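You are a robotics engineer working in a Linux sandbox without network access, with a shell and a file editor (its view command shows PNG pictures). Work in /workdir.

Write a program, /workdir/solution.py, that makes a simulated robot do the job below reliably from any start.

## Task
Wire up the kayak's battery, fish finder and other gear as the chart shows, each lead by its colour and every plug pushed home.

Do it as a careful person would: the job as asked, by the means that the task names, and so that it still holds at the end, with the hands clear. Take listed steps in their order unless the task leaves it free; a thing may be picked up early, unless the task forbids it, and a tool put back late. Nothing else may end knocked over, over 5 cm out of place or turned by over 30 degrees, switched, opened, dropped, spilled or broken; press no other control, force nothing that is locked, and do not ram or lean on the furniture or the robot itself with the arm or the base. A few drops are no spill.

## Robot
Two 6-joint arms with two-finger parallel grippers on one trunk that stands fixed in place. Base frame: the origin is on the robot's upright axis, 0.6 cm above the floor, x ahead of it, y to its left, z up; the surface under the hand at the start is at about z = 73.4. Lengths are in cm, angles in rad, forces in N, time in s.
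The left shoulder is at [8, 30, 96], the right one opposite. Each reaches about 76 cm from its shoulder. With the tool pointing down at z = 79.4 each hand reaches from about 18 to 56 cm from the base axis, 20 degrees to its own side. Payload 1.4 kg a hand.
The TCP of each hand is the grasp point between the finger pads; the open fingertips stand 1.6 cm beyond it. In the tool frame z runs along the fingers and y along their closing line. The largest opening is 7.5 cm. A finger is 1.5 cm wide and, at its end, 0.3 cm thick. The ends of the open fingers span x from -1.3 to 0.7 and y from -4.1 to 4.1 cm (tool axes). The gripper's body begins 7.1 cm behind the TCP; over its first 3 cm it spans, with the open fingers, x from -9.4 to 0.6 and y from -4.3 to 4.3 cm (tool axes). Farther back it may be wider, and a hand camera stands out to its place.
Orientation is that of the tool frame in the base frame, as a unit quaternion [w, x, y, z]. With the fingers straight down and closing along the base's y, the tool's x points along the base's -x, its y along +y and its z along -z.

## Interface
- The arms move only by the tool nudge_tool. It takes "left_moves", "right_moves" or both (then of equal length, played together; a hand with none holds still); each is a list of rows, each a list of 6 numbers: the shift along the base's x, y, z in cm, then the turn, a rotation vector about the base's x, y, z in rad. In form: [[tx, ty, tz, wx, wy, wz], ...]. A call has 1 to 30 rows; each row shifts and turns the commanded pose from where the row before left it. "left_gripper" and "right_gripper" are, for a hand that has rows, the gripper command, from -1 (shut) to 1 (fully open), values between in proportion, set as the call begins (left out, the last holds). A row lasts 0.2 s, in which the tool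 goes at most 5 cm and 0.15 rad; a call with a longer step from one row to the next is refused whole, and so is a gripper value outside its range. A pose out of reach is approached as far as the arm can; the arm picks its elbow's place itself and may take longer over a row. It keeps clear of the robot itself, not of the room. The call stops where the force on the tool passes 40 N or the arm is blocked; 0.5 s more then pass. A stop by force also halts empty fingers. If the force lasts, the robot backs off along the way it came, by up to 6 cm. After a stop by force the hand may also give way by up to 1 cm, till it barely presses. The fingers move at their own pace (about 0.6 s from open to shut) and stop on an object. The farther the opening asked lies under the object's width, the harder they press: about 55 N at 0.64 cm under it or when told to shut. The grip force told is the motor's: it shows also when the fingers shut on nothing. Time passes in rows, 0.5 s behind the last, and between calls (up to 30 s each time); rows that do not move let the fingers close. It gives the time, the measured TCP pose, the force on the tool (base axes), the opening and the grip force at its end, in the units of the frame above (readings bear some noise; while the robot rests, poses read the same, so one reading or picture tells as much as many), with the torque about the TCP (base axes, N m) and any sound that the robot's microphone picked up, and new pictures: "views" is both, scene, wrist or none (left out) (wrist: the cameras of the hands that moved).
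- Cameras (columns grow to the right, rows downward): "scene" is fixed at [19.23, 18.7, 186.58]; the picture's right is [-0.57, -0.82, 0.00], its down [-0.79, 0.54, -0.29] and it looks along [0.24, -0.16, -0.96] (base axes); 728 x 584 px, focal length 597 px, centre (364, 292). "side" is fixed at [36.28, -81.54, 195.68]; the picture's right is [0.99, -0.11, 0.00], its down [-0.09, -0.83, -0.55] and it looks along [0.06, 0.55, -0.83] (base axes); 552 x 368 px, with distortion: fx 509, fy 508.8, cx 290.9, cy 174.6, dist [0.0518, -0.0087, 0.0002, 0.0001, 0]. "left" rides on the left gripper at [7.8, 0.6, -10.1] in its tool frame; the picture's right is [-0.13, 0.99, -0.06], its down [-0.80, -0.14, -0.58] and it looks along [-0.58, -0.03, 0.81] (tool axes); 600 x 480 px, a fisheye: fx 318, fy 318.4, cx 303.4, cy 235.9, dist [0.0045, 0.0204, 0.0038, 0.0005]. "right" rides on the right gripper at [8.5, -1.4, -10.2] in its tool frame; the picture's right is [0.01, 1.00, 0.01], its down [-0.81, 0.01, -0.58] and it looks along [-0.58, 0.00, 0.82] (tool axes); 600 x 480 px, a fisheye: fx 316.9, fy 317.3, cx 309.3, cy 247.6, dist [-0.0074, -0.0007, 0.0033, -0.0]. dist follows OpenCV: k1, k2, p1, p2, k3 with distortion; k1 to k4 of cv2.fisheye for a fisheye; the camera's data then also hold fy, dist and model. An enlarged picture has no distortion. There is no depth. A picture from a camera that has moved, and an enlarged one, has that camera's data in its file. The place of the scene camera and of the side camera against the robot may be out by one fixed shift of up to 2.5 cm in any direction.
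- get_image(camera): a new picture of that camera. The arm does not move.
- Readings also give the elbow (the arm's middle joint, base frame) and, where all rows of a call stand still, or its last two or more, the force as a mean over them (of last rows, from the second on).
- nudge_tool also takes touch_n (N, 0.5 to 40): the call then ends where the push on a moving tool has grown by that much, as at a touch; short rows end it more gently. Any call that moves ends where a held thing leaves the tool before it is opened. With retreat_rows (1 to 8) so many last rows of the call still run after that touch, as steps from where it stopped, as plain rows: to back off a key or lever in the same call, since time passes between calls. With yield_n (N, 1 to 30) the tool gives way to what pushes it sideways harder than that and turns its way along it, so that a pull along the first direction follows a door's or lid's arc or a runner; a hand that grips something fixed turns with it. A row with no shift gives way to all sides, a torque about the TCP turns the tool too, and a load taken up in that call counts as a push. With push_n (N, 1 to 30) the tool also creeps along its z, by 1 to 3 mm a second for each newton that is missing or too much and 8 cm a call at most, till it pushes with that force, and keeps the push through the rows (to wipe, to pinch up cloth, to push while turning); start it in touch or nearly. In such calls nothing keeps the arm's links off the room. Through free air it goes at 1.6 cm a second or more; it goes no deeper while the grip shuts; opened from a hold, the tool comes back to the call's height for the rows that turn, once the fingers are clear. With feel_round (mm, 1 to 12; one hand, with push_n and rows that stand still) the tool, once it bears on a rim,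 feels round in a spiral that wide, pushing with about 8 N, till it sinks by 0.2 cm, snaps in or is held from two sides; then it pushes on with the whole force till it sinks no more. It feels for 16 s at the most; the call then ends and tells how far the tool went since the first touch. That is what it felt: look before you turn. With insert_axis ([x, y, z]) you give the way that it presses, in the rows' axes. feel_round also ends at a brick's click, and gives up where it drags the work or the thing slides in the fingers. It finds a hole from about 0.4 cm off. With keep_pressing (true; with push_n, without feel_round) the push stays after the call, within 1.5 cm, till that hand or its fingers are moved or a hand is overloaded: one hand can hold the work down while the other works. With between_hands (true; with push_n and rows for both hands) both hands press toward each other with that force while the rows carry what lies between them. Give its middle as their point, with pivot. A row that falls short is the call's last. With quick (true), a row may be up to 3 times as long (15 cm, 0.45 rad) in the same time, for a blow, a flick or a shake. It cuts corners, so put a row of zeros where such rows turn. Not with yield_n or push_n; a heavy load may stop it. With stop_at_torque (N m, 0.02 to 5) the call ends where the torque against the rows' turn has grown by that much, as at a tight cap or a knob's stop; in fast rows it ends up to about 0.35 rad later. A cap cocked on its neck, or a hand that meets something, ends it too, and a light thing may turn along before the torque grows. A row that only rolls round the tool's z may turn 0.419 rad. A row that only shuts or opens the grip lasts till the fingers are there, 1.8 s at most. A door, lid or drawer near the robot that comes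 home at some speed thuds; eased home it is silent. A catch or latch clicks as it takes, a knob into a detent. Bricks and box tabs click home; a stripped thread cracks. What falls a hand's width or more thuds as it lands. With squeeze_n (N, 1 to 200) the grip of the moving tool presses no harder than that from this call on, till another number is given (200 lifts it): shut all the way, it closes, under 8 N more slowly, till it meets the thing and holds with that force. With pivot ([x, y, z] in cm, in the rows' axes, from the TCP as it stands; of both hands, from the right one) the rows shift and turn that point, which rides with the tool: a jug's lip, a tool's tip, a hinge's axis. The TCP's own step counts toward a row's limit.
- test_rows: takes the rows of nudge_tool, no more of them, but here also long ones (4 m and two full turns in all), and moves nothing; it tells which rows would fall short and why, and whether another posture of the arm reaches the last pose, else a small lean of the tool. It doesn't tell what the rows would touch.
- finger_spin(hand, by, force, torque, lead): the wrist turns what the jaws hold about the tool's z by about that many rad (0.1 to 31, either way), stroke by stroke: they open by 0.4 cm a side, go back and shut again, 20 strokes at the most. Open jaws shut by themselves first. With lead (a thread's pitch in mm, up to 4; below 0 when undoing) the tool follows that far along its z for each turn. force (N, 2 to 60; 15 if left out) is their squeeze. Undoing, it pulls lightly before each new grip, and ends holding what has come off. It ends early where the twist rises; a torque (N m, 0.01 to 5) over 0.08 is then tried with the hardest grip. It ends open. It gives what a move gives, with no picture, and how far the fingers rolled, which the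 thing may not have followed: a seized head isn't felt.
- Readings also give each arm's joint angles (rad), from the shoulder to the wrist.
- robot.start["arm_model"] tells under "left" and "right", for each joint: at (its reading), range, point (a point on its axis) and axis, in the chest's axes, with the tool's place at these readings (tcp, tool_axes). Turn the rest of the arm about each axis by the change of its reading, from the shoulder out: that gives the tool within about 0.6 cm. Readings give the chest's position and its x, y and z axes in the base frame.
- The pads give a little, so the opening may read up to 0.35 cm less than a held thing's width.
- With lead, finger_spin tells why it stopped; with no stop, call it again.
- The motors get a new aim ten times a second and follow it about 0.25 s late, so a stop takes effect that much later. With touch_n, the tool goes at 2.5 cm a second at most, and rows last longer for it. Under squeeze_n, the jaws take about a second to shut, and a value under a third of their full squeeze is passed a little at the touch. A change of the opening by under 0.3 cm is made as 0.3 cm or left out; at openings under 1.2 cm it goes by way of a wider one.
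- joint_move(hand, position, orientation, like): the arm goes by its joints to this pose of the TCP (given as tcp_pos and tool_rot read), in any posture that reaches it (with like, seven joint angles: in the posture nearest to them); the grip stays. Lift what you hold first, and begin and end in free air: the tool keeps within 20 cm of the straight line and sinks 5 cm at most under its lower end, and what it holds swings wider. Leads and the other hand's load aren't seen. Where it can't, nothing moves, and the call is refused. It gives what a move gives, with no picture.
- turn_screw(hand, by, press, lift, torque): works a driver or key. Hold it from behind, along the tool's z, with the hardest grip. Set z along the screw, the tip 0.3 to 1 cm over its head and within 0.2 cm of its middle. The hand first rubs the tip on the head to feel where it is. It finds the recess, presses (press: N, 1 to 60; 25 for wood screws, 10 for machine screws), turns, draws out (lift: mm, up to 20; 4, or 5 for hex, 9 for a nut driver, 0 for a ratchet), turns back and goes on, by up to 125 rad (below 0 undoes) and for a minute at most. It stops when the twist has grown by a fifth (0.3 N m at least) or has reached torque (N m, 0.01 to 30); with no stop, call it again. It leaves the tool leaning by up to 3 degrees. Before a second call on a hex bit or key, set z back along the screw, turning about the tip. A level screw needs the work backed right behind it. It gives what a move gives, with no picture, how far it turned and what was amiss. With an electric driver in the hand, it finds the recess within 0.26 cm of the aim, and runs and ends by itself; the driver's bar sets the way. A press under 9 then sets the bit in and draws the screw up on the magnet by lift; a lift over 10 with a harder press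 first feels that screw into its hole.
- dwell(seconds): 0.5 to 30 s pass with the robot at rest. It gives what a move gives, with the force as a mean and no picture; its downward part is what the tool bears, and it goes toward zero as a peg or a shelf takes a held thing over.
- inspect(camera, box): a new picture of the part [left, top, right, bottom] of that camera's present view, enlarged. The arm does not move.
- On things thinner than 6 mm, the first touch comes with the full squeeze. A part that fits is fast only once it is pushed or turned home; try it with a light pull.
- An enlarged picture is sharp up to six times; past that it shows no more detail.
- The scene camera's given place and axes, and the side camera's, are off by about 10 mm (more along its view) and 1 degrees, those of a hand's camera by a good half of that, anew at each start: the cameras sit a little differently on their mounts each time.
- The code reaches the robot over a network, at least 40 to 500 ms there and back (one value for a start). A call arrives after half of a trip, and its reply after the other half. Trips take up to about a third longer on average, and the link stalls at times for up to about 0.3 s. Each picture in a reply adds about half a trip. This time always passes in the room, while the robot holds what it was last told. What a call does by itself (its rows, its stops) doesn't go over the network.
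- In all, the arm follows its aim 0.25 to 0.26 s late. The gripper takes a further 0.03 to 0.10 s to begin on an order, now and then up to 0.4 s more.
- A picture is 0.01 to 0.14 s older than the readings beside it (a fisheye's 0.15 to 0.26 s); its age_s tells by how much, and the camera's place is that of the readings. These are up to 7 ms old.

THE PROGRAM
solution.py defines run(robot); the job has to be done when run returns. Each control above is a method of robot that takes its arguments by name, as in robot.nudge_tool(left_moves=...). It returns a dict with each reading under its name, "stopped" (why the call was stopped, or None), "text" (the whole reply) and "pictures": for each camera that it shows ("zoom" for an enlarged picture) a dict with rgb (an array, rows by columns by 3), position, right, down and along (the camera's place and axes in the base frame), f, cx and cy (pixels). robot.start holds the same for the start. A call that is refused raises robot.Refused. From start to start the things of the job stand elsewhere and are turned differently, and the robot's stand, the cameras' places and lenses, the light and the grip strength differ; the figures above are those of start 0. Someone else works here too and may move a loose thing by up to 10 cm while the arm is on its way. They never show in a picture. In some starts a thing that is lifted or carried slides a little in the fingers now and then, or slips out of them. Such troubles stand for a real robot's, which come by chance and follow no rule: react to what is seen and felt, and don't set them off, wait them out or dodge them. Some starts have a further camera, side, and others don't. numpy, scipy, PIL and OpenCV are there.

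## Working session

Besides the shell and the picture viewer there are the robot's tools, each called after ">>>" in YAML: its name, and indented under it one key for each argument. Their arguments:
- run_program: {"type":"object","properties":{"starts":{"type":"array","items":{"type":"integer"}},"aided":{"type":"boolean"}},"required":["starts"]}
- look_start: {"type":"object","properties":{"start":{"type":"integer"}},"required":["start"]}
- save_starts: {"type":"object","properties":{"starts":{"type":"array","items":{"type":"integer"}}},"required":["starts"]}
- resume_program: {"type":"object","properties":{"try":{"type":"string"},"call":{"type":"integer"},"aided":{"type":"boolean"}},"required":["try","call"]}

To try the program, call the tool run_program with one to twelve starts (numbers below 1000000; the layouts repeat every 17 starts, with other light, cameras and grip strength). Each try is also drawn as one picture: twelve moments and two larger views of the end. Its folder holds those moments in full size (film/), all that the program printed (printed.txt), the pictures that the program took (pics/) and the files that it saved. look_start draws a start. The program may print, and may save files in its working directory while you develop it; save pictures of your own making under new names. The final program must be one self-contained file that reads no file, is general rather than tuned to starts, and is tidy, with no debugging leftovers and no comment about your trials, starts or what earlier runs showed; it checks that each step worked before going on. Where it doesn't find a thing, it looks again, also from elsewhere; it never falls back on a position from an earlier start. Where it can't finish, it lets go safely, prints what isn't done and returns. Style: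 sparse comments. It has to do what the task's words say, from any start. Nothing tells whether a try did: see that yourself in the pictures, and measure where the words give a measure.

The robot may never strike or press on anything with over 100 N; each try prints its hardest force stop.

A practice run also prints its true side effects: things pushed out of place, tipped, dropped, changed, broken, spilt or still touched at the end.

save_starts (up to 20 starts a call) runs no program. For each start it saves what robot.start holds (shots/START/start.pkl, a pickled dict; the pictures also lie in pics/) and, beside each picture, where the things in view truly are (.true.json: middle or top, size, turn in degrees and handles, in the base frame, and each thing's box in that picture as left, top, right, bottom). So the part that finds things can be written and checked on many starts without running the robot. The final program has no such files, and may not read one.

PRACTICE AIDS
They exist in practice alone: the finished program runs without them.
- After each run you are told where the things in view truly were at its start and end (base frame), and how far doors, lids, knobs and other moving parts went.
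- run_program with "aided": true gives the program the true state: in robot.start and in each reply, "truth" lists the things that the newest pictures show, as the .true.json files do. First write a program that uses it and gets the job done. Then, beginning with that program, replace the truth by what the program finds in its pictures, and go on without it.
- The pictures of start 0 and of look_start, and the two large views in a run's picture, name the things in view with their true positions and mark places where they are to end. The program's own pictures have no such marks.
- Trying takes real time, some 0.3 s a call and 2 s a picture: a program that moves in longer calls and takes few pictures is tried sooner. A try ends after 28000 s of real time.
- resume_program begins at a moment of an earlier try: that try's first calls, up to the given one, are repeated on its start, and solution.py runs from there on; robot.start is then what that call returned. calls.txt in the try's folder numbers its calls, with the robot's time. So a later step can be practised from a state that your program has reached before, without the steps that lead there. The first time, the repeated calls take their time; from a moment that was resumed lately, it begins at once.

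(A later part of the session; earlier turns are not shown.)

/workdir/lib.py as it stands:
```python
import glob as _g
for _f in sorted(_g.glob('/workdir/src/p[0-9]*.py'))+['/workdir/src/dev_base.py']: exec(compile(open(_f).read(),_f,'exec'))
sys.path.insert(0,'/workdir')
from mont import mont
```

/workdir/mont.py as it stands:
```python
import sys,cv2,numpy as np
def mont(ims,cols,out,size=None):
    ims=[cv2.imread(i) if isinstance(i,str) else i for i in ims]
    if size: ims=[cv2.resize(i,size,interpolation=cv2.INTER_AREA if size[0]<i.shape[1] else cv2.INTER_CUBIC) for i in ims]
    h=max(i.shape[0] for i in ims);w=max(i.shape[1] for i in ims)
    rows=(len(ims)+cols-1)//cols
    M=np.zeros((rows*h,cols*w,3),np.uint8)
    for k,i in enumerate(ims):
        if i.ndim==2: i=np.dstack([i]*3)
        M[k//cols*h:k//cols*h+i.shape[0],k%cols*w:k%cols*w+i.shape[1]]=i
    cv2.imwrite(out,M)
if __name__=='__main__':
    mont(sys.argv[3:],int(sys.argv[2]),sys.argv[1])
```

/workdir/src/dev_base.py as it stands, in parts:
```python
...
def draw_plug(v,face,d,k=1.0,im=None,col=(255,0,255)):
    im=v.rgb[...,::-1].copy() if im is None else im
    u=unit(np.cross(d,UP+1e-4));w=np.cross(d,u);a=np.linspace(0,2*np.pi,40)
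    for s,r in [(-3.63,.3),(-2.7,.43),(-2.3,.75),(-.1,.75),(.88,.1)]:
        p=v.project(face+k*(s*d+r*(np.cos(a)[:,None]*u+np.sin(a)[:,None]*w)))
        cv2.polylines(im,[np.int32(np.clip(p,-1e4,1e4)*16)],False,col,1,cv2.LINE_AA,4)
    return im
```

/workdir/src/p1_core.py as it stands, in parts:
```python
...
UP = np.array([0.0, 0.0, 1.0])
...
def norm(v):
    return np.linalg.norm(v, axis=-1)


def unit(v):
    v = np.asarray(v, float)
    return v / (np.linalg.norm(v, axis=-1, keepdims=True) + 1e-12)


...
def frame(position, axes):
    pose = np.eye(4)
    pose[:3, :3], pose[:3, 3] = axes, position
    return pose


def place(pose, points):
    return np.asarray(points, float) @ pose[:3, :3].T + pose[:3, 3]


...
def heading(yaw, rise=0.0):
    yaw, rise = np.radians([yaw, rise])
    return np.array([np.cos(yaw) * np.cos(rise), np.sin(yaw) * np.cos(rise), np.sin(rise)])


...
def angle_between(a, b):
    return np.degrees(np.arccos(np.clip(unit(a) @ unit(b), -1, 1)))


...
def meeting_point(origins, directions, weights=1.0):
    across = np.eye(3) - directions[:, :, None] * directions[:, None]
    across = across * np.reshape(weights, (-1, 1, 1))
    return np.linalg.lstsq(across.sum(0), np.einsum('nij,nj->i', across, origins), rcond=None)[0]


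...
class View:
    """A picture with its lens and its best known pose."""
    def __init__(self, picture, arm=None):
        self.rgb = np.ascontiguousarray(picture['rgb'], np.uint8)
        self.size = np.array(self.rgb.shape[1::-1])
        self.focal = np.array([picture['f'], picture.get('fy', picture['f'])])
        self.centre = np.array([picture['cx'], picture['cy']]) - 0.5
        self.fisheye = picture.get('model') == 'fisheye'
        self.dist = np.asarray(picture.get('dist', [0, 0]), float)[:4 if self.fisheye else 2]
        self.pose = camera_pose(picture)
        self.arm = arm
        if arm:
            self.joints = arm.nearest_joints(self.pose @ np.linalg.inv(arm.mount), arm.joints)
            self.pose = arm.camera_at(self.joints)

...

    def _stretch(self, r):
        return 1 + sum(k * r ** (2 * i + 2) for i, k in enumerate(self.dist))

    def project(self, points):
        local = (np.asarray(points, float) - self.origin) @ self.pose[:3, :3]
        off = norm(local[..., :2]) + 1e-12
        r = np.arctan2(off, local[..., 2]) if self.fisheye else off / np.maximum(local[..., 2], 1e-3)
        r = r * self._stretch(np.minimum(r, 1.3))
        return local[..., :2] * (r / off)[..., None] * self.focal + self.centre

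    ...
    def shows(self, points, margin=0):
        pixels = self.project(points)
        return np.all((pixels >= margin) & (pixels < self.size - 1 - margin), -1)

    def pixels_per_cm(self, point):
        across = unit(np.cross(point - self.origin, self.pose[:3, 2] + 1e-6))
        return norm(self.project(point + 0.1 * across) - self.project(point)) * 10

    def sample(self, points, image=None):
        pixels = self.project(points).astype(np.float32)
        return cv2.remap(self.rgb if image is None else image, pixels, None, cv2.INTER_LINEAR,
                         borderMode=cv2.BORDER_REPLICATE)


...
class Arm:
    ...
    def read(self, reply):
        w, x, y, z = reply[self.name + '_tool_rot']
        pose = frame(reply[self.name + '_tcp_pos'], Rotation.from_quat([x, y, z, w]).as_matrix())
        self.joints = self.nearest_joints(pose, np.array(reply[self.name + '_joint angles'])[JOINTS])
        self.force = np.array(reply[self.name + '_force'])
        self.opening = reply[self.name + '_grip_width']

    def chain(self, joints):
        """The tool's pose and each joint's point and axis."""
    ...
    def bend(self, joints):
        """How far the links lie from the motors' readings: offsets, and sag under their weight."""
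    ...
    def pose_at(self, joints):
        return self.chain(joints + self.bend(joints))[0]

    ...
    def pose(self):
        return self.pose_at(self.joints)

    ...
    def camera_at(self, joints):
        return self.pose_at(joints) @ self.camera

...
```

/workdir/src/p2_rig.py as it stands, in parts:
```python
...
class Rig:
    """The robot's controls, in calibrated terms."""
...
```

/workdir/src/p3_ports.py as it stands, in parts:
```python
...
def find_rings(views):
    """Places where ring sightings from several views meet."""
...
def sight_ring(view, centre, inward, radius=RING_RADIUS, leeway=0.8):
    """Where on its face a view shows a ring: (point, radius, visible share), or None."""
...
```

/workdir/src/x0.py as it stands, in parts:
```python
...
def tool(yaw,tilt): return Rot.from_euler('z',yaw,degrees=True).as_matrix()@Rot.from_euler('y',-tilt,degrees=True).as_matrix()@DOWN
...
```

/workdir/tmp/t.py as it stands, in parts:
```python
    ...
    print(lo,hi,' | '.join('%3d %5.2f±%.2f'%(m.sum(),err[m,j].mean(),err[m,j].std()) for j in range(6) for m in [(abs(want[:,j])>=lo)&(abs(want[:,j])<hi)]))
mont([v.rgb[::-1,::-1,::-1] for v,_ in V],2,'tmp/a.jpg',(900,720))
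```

```bash
cd /workdir
cat > src/p4_plugs.py <<'E'
# ---------------------------------------------------------------- plugs

PLUG_RADIUS, PLUG_FACE, PLUG_TIP, PLUG_TAIL = 0.75, 1.35, 2.23, 2.28  # from the middle of its coloured body


class Plug:
    """A plug: the middle of its body, and its axis towards the pin."""

    def __init__(self, colour, centre, axis, scale, score=0.0):
        self.colour, self.centre, self.axis, self.scale, self.score = colour, centre, unit(axis), scale, score

    def at(self, along):
        return self.centre + np.multiply.outer(along, self.axis) * self.scale

    def moved(self, pose):
        return Plug(self.colour, place(pose, self.centre), pose[:3, :3] @ self.axis, self.scale, self.score)


def log_colours(rgb, blur=0.6):
    return np.log(cv2.GaussianBlur(rgb.astype(np.float32), (0, 0), blur) + 10)


def tint(logs, colour):
    r, g, b = np.moveaxis(logs, -1, 0)
    if colour == 'red':
        return r - np.maximum(g, b) - 0.3 * np.maximum(g - b, 0)
    if colour == 'yellow':
        return np.minimum(r, g) - b - np.maximum(g - r, 0)
    if colour == 'green':
        return 1.5 * (g - np.maximum(r, b))
    if colour == 'blue':
        return 1.5 * (b - np.maximum(r, g))
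    return 1.5 * logs.min(-1) - 0.7 * logs.max(-1) - 3.6


def plug_edges(facing):
    """Edge samples of a plug whose axis has this cosine to the line of sight.

    Columns: along the axis, sideways, bulge; the outward normal, sideways and ahead; 1 on the boot, 0 on the body.
    """
    def arc(along, radius, bulge, outward, boot, count):
        t = (np.arange(count) + 0.5) * np.pi / count
        normal = unit(np.c_[abs(facing) * np.cos(t) * bulge, np.sin(t)]) * outward
        return np.c_[np.full(count, along), radius * np.cos(t), radius * np.sin(t) * bulge, normal, np.full(count, boot)]

    def flanks(ends, radii, boot, count):
        return [[along, radius * way, 0, way, 0, boot] for way in (1, -1)
                for along, radius in np.linspace([ends[0], radii[0]], [ends[1], radii[1]], count)]

    end_on = abs(facing) > 0.88
    behind = 1 if facing > 0 else -1
    edges = [flanks((-0.85, 1.15), (0.75, 0.75), 0, 3 if end_on else 7),
             arc(*((1.25, 0.75) if abs(facing) > 0.7 else (1.35, 0.65)), 1, 1, 0, 12 if end_on else 8),
             arc(*((-0.95, 0.75) if end_on else (-1.35, 0.56)), -1, -1, 0, 8 if end_on else 4),
             flanks((-2.15, -1.6), (0.32, 0.4), 1, 2 if end_on else 3),
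             arc(-1.35, 0.43, behind, 1, 1, 10 if end_on else 5),
             arc(-2.28, 0.24, behind, -1, 1, 6 if end_on else 3)]
    return np.concatenate(edges)


def plug_scores(view, plug, centres, axes, reach):
    """How well each trial pose's edges show in a view, 0 to 1, comparing the picture reach cm to either side."""
    edges = plug_edges(np.mean(axes @ unit(plug.centre - view.origin)))
    sight = unit(centres - view.origin)[:, None]
    axes = axes[:, None]
    side = unit(np.cross(axes, sight))
    ahead = np.cross(sight, side)
    bulge = np.cross(axes, side) * np.sign(np.sum(axes * sight, -1, keepdims=True))
    points = centres[:, None] + (edges[:, :1] * axes + edges[:, 1:2] * side + edges[:, 2:3] * bulge) * plug.scale
    outward = (edges[:, 3:4] * side + edges[:, 4:5] * ahead) * reach
    logs = view.logs(reach * view.pixels_per_cm(plug.centre) * 0.7)
    inner, outer = view.sample(points - outward, logs), view.sample(points + outward, logs)
    boot = edges[:, 5] > 0
    rise = np.where(boot, outer.max(-1) - inner.max(-1), tint(inner, plug.colour) - tint(outer, plug.colour))
    marks = 0.75 * np.tanh(rise / np.where(boot, 0.5, 0.3)) + 0.25 * np.tanh(norm(inner - outer) / 0.4)
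    body, tail = marks[:, ~boot].mean(1), marks[:, boot].mean(1)
    return 0.45 * body + 0.25 * tail + 0.3 * np.minimum(body, tail)


def fit_plug(view, plug, up, spread, reaches):
    """The best pose near a guess. Spread: cm along, beside and above it, then its swing and tilt in rad."""
    side = unit(np.cross(up, plug.axis))
    basis = np.array([plug.axis, side, np.cross(plug.axis, side)])
    noise = np.random.default_rng(0)
    best, shape = np.zeros(5), np.eye(5)
    for reach in np.repeat(reaches, 3):
        trials = best + noise.standard_normal((400, 5)) @ np.linalg.cholesky(shape).T
        trials[0] = best
        changes = trials * spread
        centres, axes = plug.centre + changes[:, :3] @ basis, unit(plug.axis + changes[:, 3:] @ basis[1:])
        scores = plug_scores(view, plug, centres, axes, reach)
        order = np.argsort(0.004 * np.sum(trials ** 2, 1) - scores)
        best, shape = trials[order[0]], 1.5 * np.cov(trials[order[:30]].T) + 1e-4 * np.eye(5)
    return Plug(plug.colour, centres[order[0]], axes[order[0]], plug.scale, scores[order[0]])


def body_colour(view, plug):
    """The colour that a view shows on a plug's body, or None if its boot is not dark."""
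    side = unit(np.cross(plug.axis, plug.centre - view.origin))
    spots = plug.at(np.linspace(-0.5, 1.1, 7))[:, None] + np.linspace(-0.4, 0.4, 5)[:, None] * side
    body = np.median(view.sample(spots, view.logs(0.6)), (0, 1))
    boot = view.sample(plug.at(np.linspace(-2.2, -1.4, 7))[None], view.logs(0.6)).max(-1).min()
    if body.max() - boot < 0.15:
        return None
    strengths = {colour: tint(body, colour) for colour in ('red', 'green', 'blue')}
    strengths.update(yellow=tint(body, 'yellow') - 0.15, white=0.25)
    return max(strengths, key=strengths.get)


def level_grid(centre, half, cell):
    """Points on a level, as a picture from above."""
    xs, ys = (np.arange(-h, h, cell) for h in half)
    return centre + np.stack(np.broadcast_arrays(xs[:, None], ys, 0.0), -1)


def spot_plugs(view, colour, grid, free, scale):
    """Plugs of a colour that lie on the free part of a level grid, best first."""
    cell = grid[0, 1, 1] - grid[0, 0, 1]
    strength = tint(view.sample(grid, view.logs(cell * view.pixels_per_cm(grid.mean((0, 1))) / 2)), colour)

    def opened(width):
        return cv2.morphologyEx(strength, cv2.MORPH_OPEN,
                                cv2.getStructuringElement(cv2.MORPH_ELLIPSE, (int(width / cell) | 1,) * 2))

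    blobs = cv2.GaussianBlur(opened(0.9) - opened(3.2), (0, 0), 0.45 / cell)
    peaks = (blobs == cv2.dilate(blobs, np.ones((int(1.5 / cell),) * 2))) & (blobs > 0.06) & free & view.shows(grid, 6)
    headings = np.array([heading(yaw) for yaw in range(0, 360, 10)])
    found = []
    for centre in grid[peaks][np.argsort(-blobs[peaks])[:16]]:
        axes = np.tile(headings, (3, 1))
        centres = centre + axes * np.repeat([-0.3, 0, 0.3], len(headings))[:, None]
        scores = plug_scores(view, Plug(colour, centre, UP, scale), centres, axes, 0.25)
        if scores.max() > 0.18:
            guess = Plug(colour, centres[scores.argmax()], axes[scores.argmax()], scale)
            plug = fit_plug(view, guess, UP, [0.3, 0.3, 0.05, 0.2, 0.05], [0.2])
            if plug.score > 0.35 and body_colour(view, plug) == colour:
                found.append(plug)
    return sorted(found, key=lambda plug: -plug.score)


E
python3 - <<'E'
s=open('/workdir/src/p1_core.py').read()
s=s.replace("""    def _stretch(""","""    def logs(self, blur):
        \"\"\"The picture's logarithm, blurred by about so many pixels.\"\"\"
        level = round(3 * np.log(max(blur, 0.5)))
        if level not in self.blurred:
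            self.blurred[level] = np.log(cv2.GaussianBlur(self.rgb.astype(np.float32), (0, 0), np.exp(level / 3)) + 10)
        return self.blurred[level]

    def _stretch(""").replace("""        self.arm = arm
        if arm:""","""        self.blurred = {}
        self.arm = arm
        if arm:""")
open('/workdir/src/p1_core.py','w').write(s)
s=open('/workdir/src/p4_plugs.py').read()
a=s.index("def log_colours");b=s.index("def tint")
open('/workdir/src/p4_plugs.py','w').write(s[:a]+s[b:])
E
cat >> src/dev_base.py <<'E'
View.__getstate__=lambda s:{k:v for k,v in s.__dict__.items() if k!='blurred'}
def _ss(s,d): s.__dict__.update(d);s.blurred={}
View.__setstate__=_ss
COL=['red','white','blue','green','yellow']
E
cat > tmp/det.py <<'E'
exec(open('lib.py').read())
good=[];bad=[];tiles=[]
for f in sorted(glob.glob('runs/00[89]_*/D.pkl')):
    D=pickle.load(open(f,'rb'));P=np.array(sorted(find_rings(D['V']),key=lambda p:-p[1]))
    k=norm(P[3]-P[6])/3/4.71;z=np.median(P[:,2])-3.25*k
    T=[(t['name'].split()[0],np.array(t['centre'])) for t in D['start']['truth'] if 'plug' in t['name']]
    grid=level_grid(np.array([42,0,z]),(24,64),.125)
    free=grid[...,0]<np.interp(grid[...,1],P[::-1,1],P[::-1,0])+np.clip(np.maximum(grid[...,1]-P[0,1],P[9,1]-grid[...,1])-4,0,9)
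    hit=[[] for t in T];t0=time.time()
    for v in D['V'][2:4]+D['V'][14:16]+D['W']:
        for c in COL:
            for p in spot_plugs(v,c,grid,free,k):
                d=[norm((p.centre-t[1])[:2])+9*(t[0]!=c) for t in T]
                if min(d)<3.5: hit[np.argmin(d)].append(p)
                else:
                    bad.append((f[9:16],c,round(p.score,2)));x,y=v.project(p.centre)
                    im=cv2.resize(cv2.getRectSubPix(v.rgb[...,::-1].copy(),(60,60),(x,y)),(150,150));cv2.putText(im,'%s %.2f'%(c,p.score),(2,14),0,.5,(255,0,255));tiles.append(im)
    print(f[9:16],'%.1f'%(time.time()-t0),' '.join('%s%d:%.2f/%d'%(t[0][0],len(h),max([p.score for p in h],default=0),max([angle_between(p.axis,q.axis) for p in h for q in h],default=0)) for t,h in zip(T,hit)))
print(len(bad));mont(tiles[:72],12,'tmp/a.jpg')
E
python3 tmp/det.py
```

```text
start34 10.8 w2:0.85/1 w2:0.77/3 b6:0.77/3 b2:0.79/6 y0:0.00/0 y5:0.75/167 g6:0.67/165 g3:0.73/4 r0:0.00/0 r5:0.75/162
start35 12.2 w5:0.87/5 w6:0.77/171 b5:0.78/166 b3:0.85/0 y3:0.57/57 y5:0.73/174 g6:0.74/153 g3:0.79/1 r2:0.62/1 r6:0.77/162
start36 12.5 w2:0.87/2 w8:0.85/171 b5:0.81/171 b3:0.87/3 y3:0.73/1 y8:0.75/173 g5:0.71/161 g3:0.79/3 r2:0.67/0 r6:0.73/12
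start37 12.1 w4:0.80/13 w2:0.83/1 b6:0.81/4 b3:0.73/1 y3:0.79/164 y6:0.68/4 g5:0.76/173 g3:0.76/6 r2:0.51/0 r5:0.68/11
start38 10.1 w2:0.84/1 w3:0.75/108 b6:0.86/4 b2:0.80/1 y2:0.76/1 y8:0.70/176 g6:0.73/162 g3:0.64/20 r2:0.80/0 r6:0.77/170
start39 9.8 w2:0.84/32 w3:0.76/164 b2:0.81/2 b2:0.84/1 y2:0.80/1 y2:0.80/4 g6:0.79/6 g6:0.70/4 r3:0.73/1 r3:0.78/2
start40 9.3 w6:0.73/21 w2:0.78/0 b6:0.72/171 b3:0.70/2 y2:0.75/2 y4:0.72/176 g2:0.76/1 g2:0.66/1 r3:0.78/1 r5:0.64/169
start41 10.5 w2:0.81/1 w3:0.74/4 b6:0.71/20 b2:0.72/2 y2:0.81/0 y6:0.80/157 g7:0.73/178 g2:0.75/1 r4:0.77/167 r6:0.71/158
start42 10.2 w2:0.82/2 w2:0.78/1 b6:0.75/4 b1:0.74/0 y2:0.63/0 y6:0.80/22 g6:0.68/174 g2:0.72/1 r3:0.77/172 r6:0.75/169
start43 7.7 w2:0.83/1 w2:0.76/0 b5:0.76/4 b2:0.81/1 y3:0.79/168 y5:0.69/162 g3:0.74/162 r2:0.77/0 r5:0.71/159
start44 8.7 w6:0.81/78 w2:0.84/0 b6:0.82/167 b3:0.85/1 y3:0.68/1 y4:0.74/166 g6:0.80/3 g5:0.69/6 r3:0.54/8 r5:0.74/14
start45 6.9 w3:0.80/16 w1:0.74/0 b6:0.73/168 b2:0.72/0 y3:0.75/61 y4:0.69/161 g2:0.76/3 g2:0.65/1 r2:0.74/3 r4:0.64/162
start46 8.5 w3:0.79/155 w4:0.83/162 b6:0.83/15 b2:0.83/0 y2:0.83/1 y5:0.80/177 g6:0.76/145 g2:0.71/95 r2:0.67/0 r5:0.70/156
start47 7.4 w2:0.80/0 w0:0.00/0 b3:0.78/178 b2:0.73/2 y6:0.77/169 y7:0.71/154 g4:0.66/162 g2:0.72/1 r3:0.80/7 r6:0.75/162
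start48 7.5 w9:0.83/169 w2:0.80/0 b3:0.79/3 b2:0.81/2 y4:0.72/175 y4:0.81/178 g3:0.76/160 g3:0.73/2 r2:0.75/2 r7:0.72/160
start49 7.0 w1:0.78/0 w2:0.74/2 b6:0.71/175 b2:0.69/0 y2:0.83/1 y5:0.78/169 g5:0.77/174 g2:0.76/1 r2:0.70/4 r4:0.61/166
start50 7.1 w2:0.79/167 w1:0.82/0 b4:0.79/164 b2:0.81/0 y2:0.66/0 y4:0.69/175 g2:0.74/1 g2:0.69/1 r3:0.79/2 r9:0.78/178
578
```

View /workdir/tmp/a.jpg

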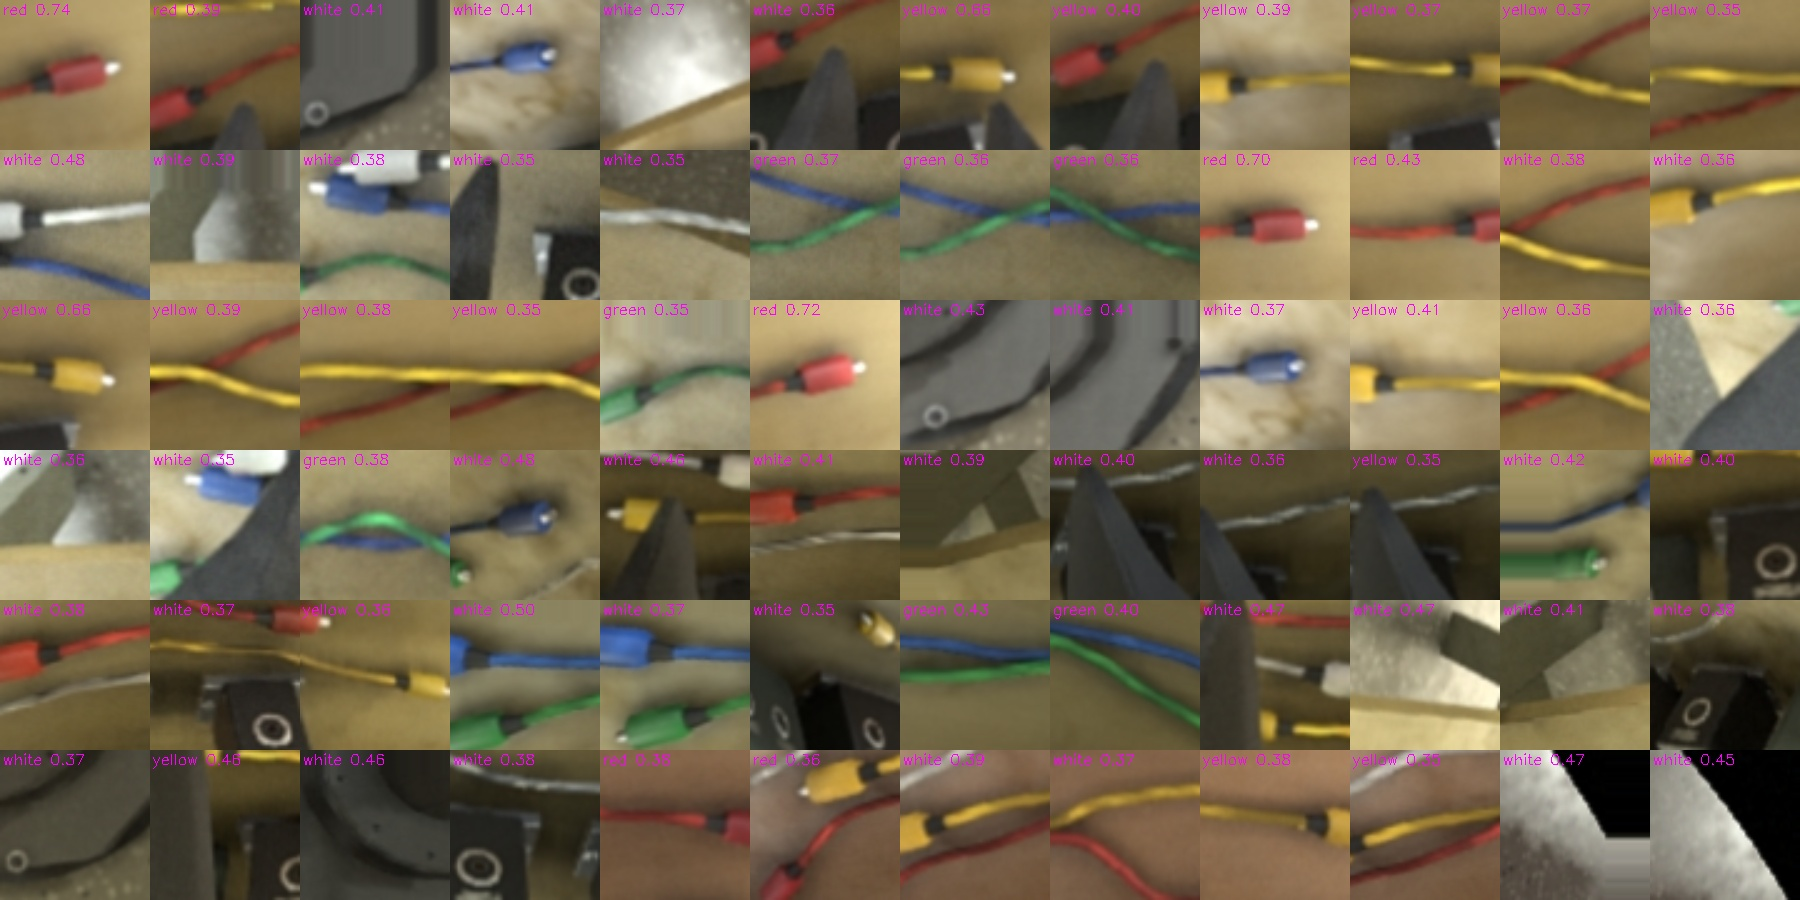

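```bash
cd /workdir && sed -i 's/plug.score > 0.35 and/plug.score > 0.48 and/; s/scores.max() > 0.18/scores.max() > 0.27/' src/p4_plugs.py && cat > src/p5_board.py <<'E'
# ---------------------------------------------------------------- the gear and the room round it

PORT_HEIGHT, PORT_PITCH = 4.0, 4.71

# Each device, left to right, with its ports and its bulk. A box is given from the middle of the ports:
# half its width, its front and back, its bottom and top over the bench.
DEVICES = {
    'transducer': (['SONAR'], [(2.3, 0, 5, 0, 6.6), (3.8, 0, 5, 0, 0.7), (1.5, 1.3, 13, 6, 14.5)]),
    'fish finder': (['SONAR', 'POWER'], [(6.7, 0, 6, 0, 6.3), (8, 0, 6, 0, 0.7), (7.3, 0.3, 7, 6, 16.5)]),
    'battery': (['FINDER', 'LIGHT', 'PUMP', 'SOLAR'],
                [(10.8, 0, 13, 0, 12), (11.2, -0.4, 13.4, 11.4, 14), (6, 5, 8, 14, 17.6)]),
    'solar panel': (['SOLAR'], [(2.4, 0, 5, 0, 6.6), (3.8, 0, 5, 0, 0.7), (5.7, -0.3, 4, 6.6, 11), (5.7, 2, 10, 11, 20)]),
    'bilge pump': (['PUMP'], [(2.9, 0, 6, 0, 6.6), (4.3, 0, 6, 0, 0.7), (2.8, 0.2, 10, 6, 16)]),
    'stern light': (['LIGHT'], [(2.3, 0, 5, 0, 6.6), (3.8, 0, 5, 0, 0.7), (1.8, 0.6, 4.2, 6, 29)]),
}
E
cat > tmp/t.py <<'E'
exec(open('lib.py').read())
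s=int(sys.argv[1])
D=pickle.load(open('runs/008_start%d/D.pkl'%s,'rb'));P=np.array(sorted(find_rings(D['V']),key=lambda p:-p[1]))
k=norm(P[3]-P[6])/3/4.71
log,arms,V=pickle.load(open('runs/014_start%d/log.pkl'%s,'rb'))
for a,b in zip(arms,D['arms']): a.errors=b.errors
for v,_ in V: v.pose=v.arm.camera_at(v.joints)
def draw(v,z=3):
    im=cv2.resize(v.rgb[...,::-1],None,fx=z,fy=z,interpolation=cv2.INTER_CUBIC);im=np.uint8(255*(im/255)**.7);i=0
    for name,(ports,boxes) in DEVICES.items():
        c=P[i:i+len(ports)].mean(0)-UP*4*k;i+=len(ports)
        u=unit((P[3]-P[6] if name=='battery' else P[0]-P[9])*[1,1,0]);n=np.cross(u,UP)
        for w,f,b,lo,hi in boxes:
            C=np.array([c+k*(x*u+y*n+h*UP) for x in(-w,w) for y in(f,b) for h in(lo,hi)])
            for p in range(8):
                for q in (1,2,4):
                    if not p&q: cv2.polylines(im,[np.int32((v.project(np.linspace(C[p],C[p|q],8))+.5)*z)],False,(255,0,255),1,cv2.LINE_AA)
    return im
def crop(v,p,w=900,h=600):
    x,y=(v.project(p)+.5)*3
    return cv2.getRectSubPix(draw(v),(w,h),(x,y))[::-1,::-1]
W=D['V']
mont([crop(W[6],P[1]+UP*3),crop(W[7],P[8]+UP*5),crop(W[12],P[2]+UP*3),crop(W[17],P[7]+UP*7)],2,'tmp/a.jpg')
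E
python3 tmp/t.py 35
```

```text
(no output)
```

View /workdir/tmp/a.jpg

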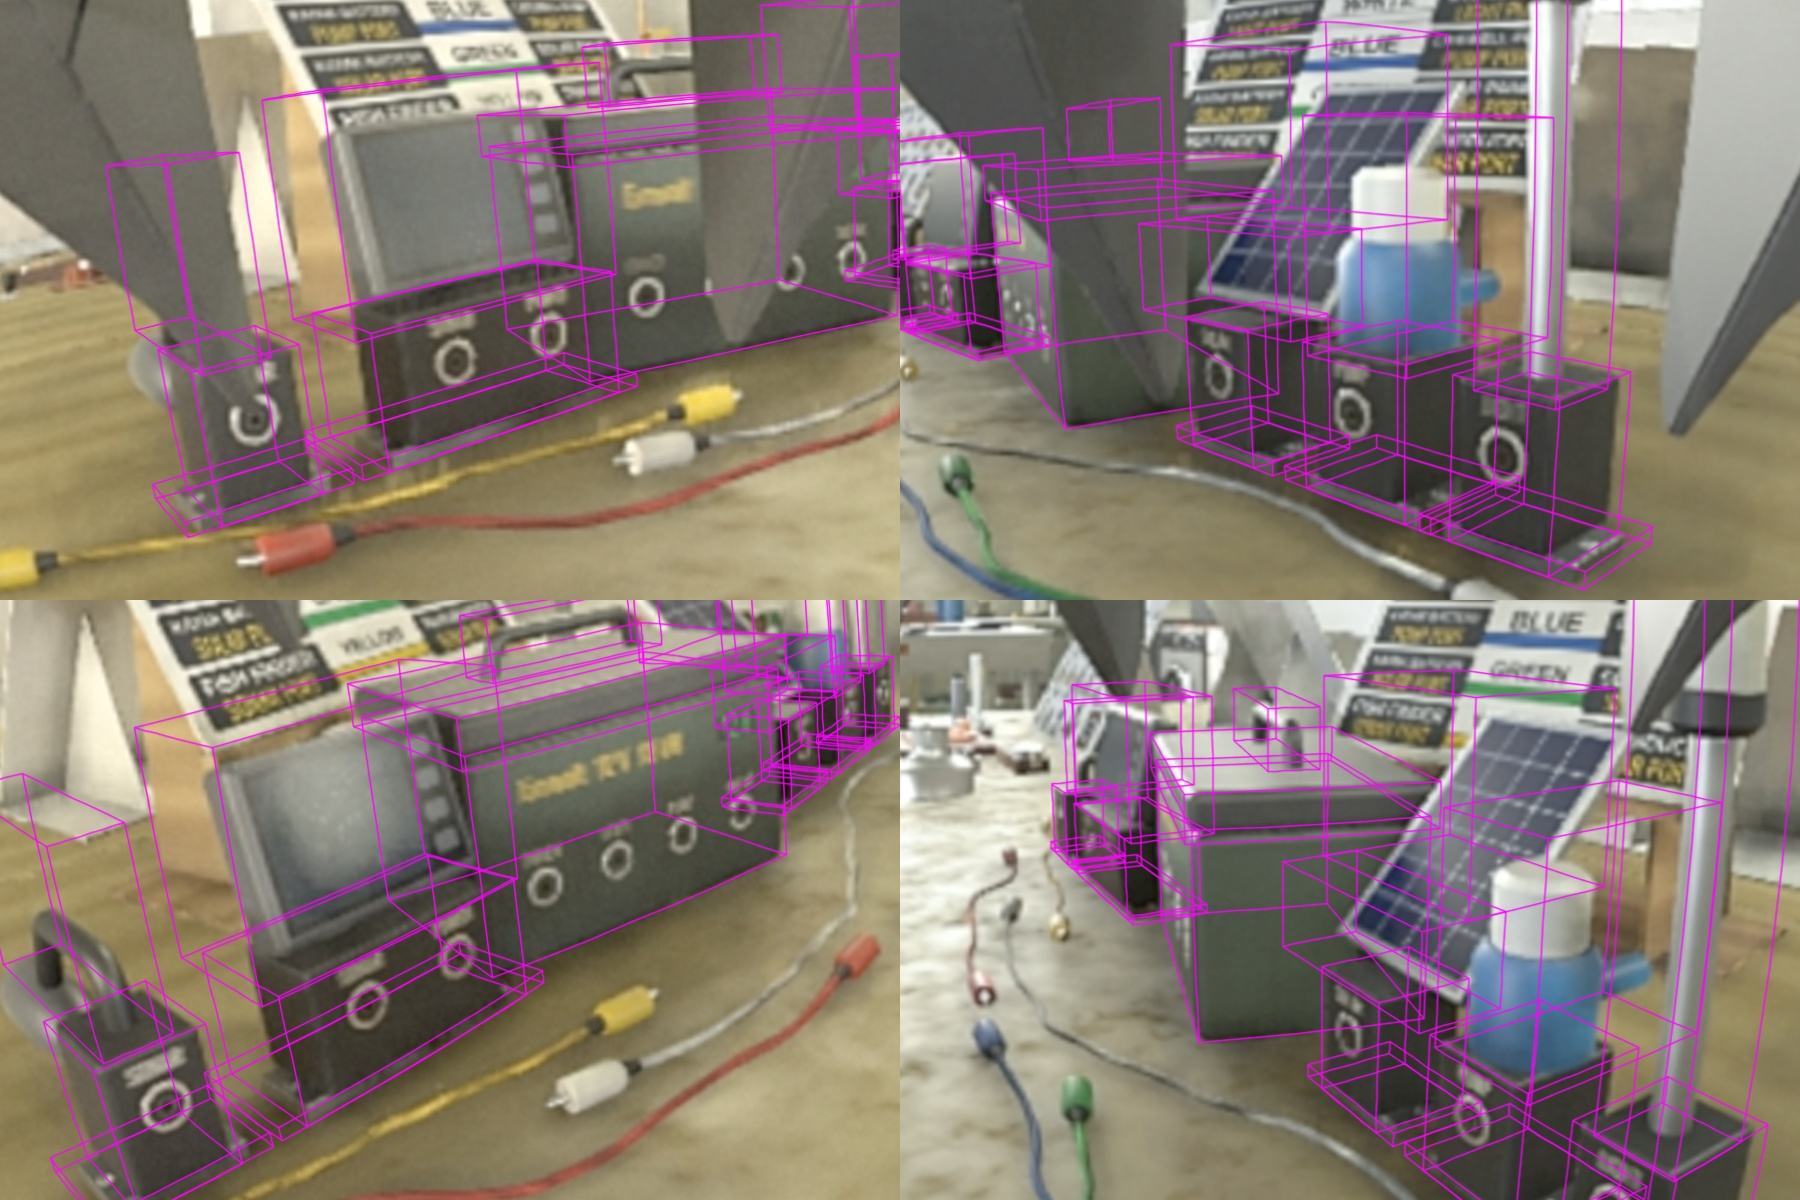

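```bash
cd /workdir && cat > src/p5_board.py <<'E'
# ---------------------------------------------------------------- the gear and the room round it

PORT_HEIGHT, PORT_PITCH = 4.0, 4.71

# Each device, left to right, with its ports and its bulk. A box is given from the middle of the ports:
# half its width, its front and back, its bottom and top over the bench.
DEVICES = {
    'transducer': (['SONAR'], [(2.1, 0, 4.5, 0, 6.6), (3.5, 0, 4.5, 0, 0.6), (1.5, 1.3, 13, 0, 10.5)]),
    'fish finder': (['SONAR', 'POWER'], [(5.8, 0, 6, 0, 6.6), (7.2, 0, 6, 0, 0.6), (6.2, 0.6, 7, 6, 15.5)]),
    'battery': (['FINDER', 'LIGHT', 'PUMP', 'SOLAR'],
                [(10.8, 0, 13, 0, 12), (11.1, -0.35, 13.4, 12, 14), (6, 5, 8, 14, 17.6)]),
    'solar panel': (['SOLAR'],
                    [(2.1, 0, 4.5, 0, 6.6), (3.5, 0, 4.5, 0, 0.6), (4.8, 0, 4, 6.6, 11), (4.8, 2, 10, 11, 19)]),
    'bilge pump': (['PUMP'], [(2.5, 0, 7.5, 0, 11), (3.9, 0, 5, 0, 0.6), (2, 0.6, 4.5, 11, 14.5)]),
    'stern light': (['LIGHT'], [(2.1, 0, 4.5, 0, 6.6), (3.5, 0, 4.5, 0, 0.6), (1.7, 0.5, 4, 6, 28)]),
}


def hand_points(opening):
    """Points on the outside of the fingers and of the gripper's body, in the tool frame."""
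    outline = [(0.5, 1.6, 0.3), (-0.5, 1.6, 0.3), (0.6, 0.3, 0.6), (-1.5, 0.3, 0.6), (0.6, -1.5, 1.2), (-3, -1.5, 0.9),
               (0.6, -3.5, 1.9), (-4.8, -3.4, 1.2), (0.6, -6, 2.7), (-4, -6, 2.7), (-8, -5.6, 1.5), (-8, -6.5, 2.7)]
    fingers = [(x, way * (opening / 2 + y), z) for x, z, thick in outline for y in (0, thick) for way in (1, -1)]
    body = itertools.product(np.linspace(-9.4, 0.6, 5), np.linspace(-4.3, 4.3, 5), (-7.1, -9))
    motor = [(-4.4 + 3 * np.cos(t), 3 * np.sin(t), z) for t in np.arange(8) * np.pi / 4 for z in (-12, -15, -18, -21)]
    return np.array([*fingers, *body, *motor])
E
cat > tmp/t.py <<'E'
exec(open('lib.py').read())
ims=[]
for s in (35,39):
  D=pickle.load(open('runs/008_start%d/D.pkl'%s,'rb'))
  log,arms,V=pickle.load(open('runs/014_start%d/log.pkl'%s,'rb'))
  for a,b in zip(arms,D['arms']): a.errors=b.errors
  L=arms[0]
  for v,_ in V:
    v.pose=v.arm.camera_at(v.joints);z=3
    im=cv2.resize(v.rgb[...,::-1],None,fx=z,fy=z,interpolation=cv2.INTER_CUBIC);im=np.uint8(255*(im/255)**.7)
    T,pts,sp=L.chain(L.joints+L.bend(L.joints))
    for p in place(T,hand_points(2.4)): cv2.circle(im,np.int32((v.project(p)+.5)*z),2,(255,0,255),-1)
    w=meeting_point(pts[4:],sp[4:])
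    for p in [w+sp[4]*t for t in range(-10,11,2)]+[pts[3]]: cv2.circle(im,np.int32((v.project(p)+.5)*z),3,(0,255,0),-1)
    x,y=(v.project(place(T,[-4,0,-12]))+.5)*z
    ims.append(cv2.getRectSubPix(im,(500,800),(x,y))[::-1,::-1])
print(place(np.linalg.inv(T),np.r_[pts,[w]]),sp@T[:3,:3],L.limits)
mont(ims,4,'tmp/a.jpg')
E
python3 tmp/t.py
```

```text
[[ 23.13  22.17  -5.44]
 [ 21.64  20.91  -9.55]
 [ 13.85  14.33 -33.91]
 [ -4.35  -0.07 -24.03]
 [ -7.48  -2.46 -16.63]
 [ -4.4    0.   -13.1 ]
 [ -4.4    0.   -16.63]] [[-0.02  0.    1.  ]
 [-0.62  0.78 -0.01]
 [-0.62  0.78 -0.01]
 [-0.62  0.78 -0.01]
 [-0.78 -0.62 -0.  ]
 [-0.    0.   -1.  ]] [[-2.58 -1.54  0.03 -1.54  0.03 -2.06]
 [ 3.02  2.06  3.05  1.54  3.11  2.06]]
```

View /workdir/tmp/a.jpg

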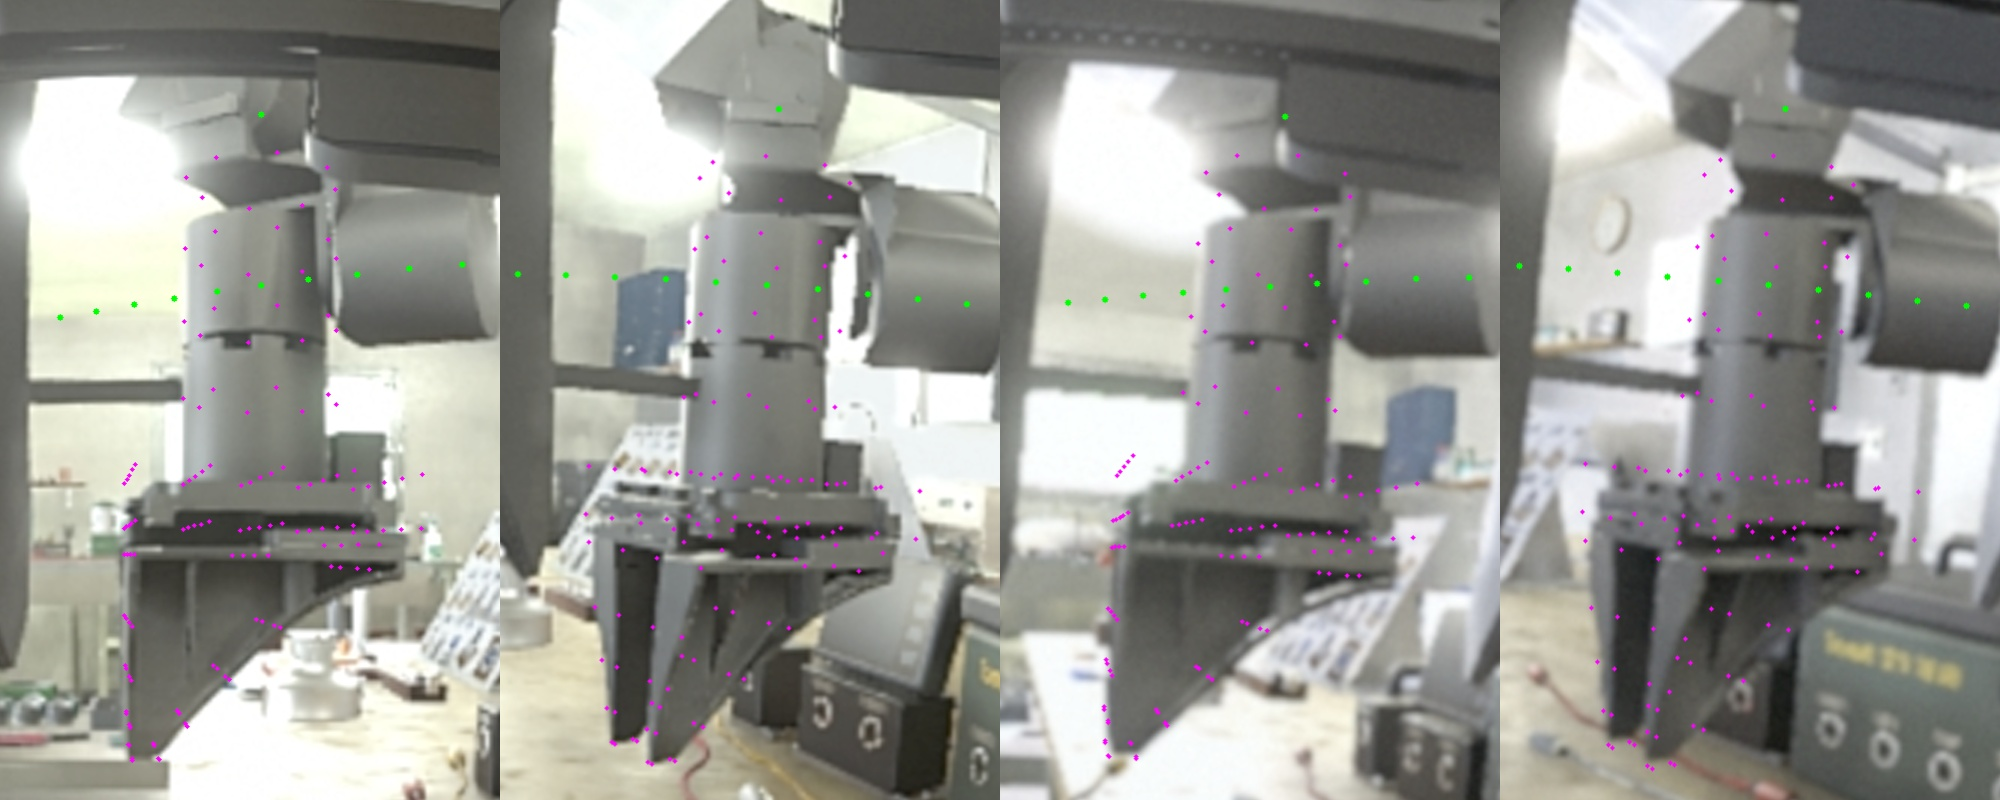

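```bash
cd /workdir
cat > tmp/t.py <<'E'
exec(open('lib.py').read())
D=pickle.load(open('runs/012_start47/S.pkl','rb'));V=D['V'][:2];L=D['arms'][0]
V+=pickle.load(open('runs/011_start47/S.pkl','rb'))['V'][5:]
dd=unit([-.743,0,.669]);held=Plug('yellow',np.array([-1.03,0,2.35])-1.35*dd,dd,1.01)
ims=[];n=heading(-5.3)
for v in V:
    T=v.arm.pose_at(v.joints)
    for off in ([0,0,0],[.1,0,.25]):
        t=time.time()
        g=held.moved(T);g.centre=g.centre+off
        p=fit_plug(v,g,UP,[.2,.08,.15,.03,.08],[.2,.1,.05]);h=p.moved(np.linalg.inv(T))
        print(h.centre,h.axis,h.at(2.23),p.score,time.time()-t,body_colour(v,p))
    ims.append(draw_plug(v,p.at(1.35),p.axis,1.01))
    s=sight_ring(v,np.array([51.26,27.85,78.05]),n,.89,.3);print(s)
    if s: print('tip-ring',p.at(2.23)+n*((s[0]-p.at(2.23))@n)-s[0])
mont(ims,3,'tmp/a.jpg')
E
python3 tmp/t.py
```

```text
[ 0.06 -0.02  1.34] [-0.75  0.01  0.67] [-1.62  0.    2.84] 0.603895685377053 0.09365415573120117 yellow
[ 0.04 -0.02  1.35] [-0.75  0.01  0.66] [-1.65  0.01  2.84] 0.6042645915456643 0.0440220832824707 yellow
(array([51.27, 27.96, 78.1 ]), 0.8912103453111161, 0.2777777777777778)
tip-ring [-0.02 -0.21  1.3 ]
[0.08 0.02 1.3 ] [-0.75  0.02  0.66] [-1.6   0.07  2.8 ] 0.6196075623785665 0.1051182746887207 yellow
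[ 0.03 -0.03  1.38] [-0.75  0.    0.66] [-1.66 -0.02  2.87] 0.6145221081216441 0.04110836982727051 yellow
(array([51.27, 27.92, 78.06]), 0.8937023691849466, 0.4305555555555556)
tip-ring [-0.06 -0.64  0.  ]
[ 0.12 -0.09  1.71] [-0.58 -0.03  0.82] [-1.18 -0.15  3.55] 0.5631202116695128 0.09732413291931152 white
[ 0.1  -0.12  1.73] [-0.57 -0.04  0.82] [-1.19 -0.21  3.58] 0.5810315476992851 0.041402578353881836 None
None
```

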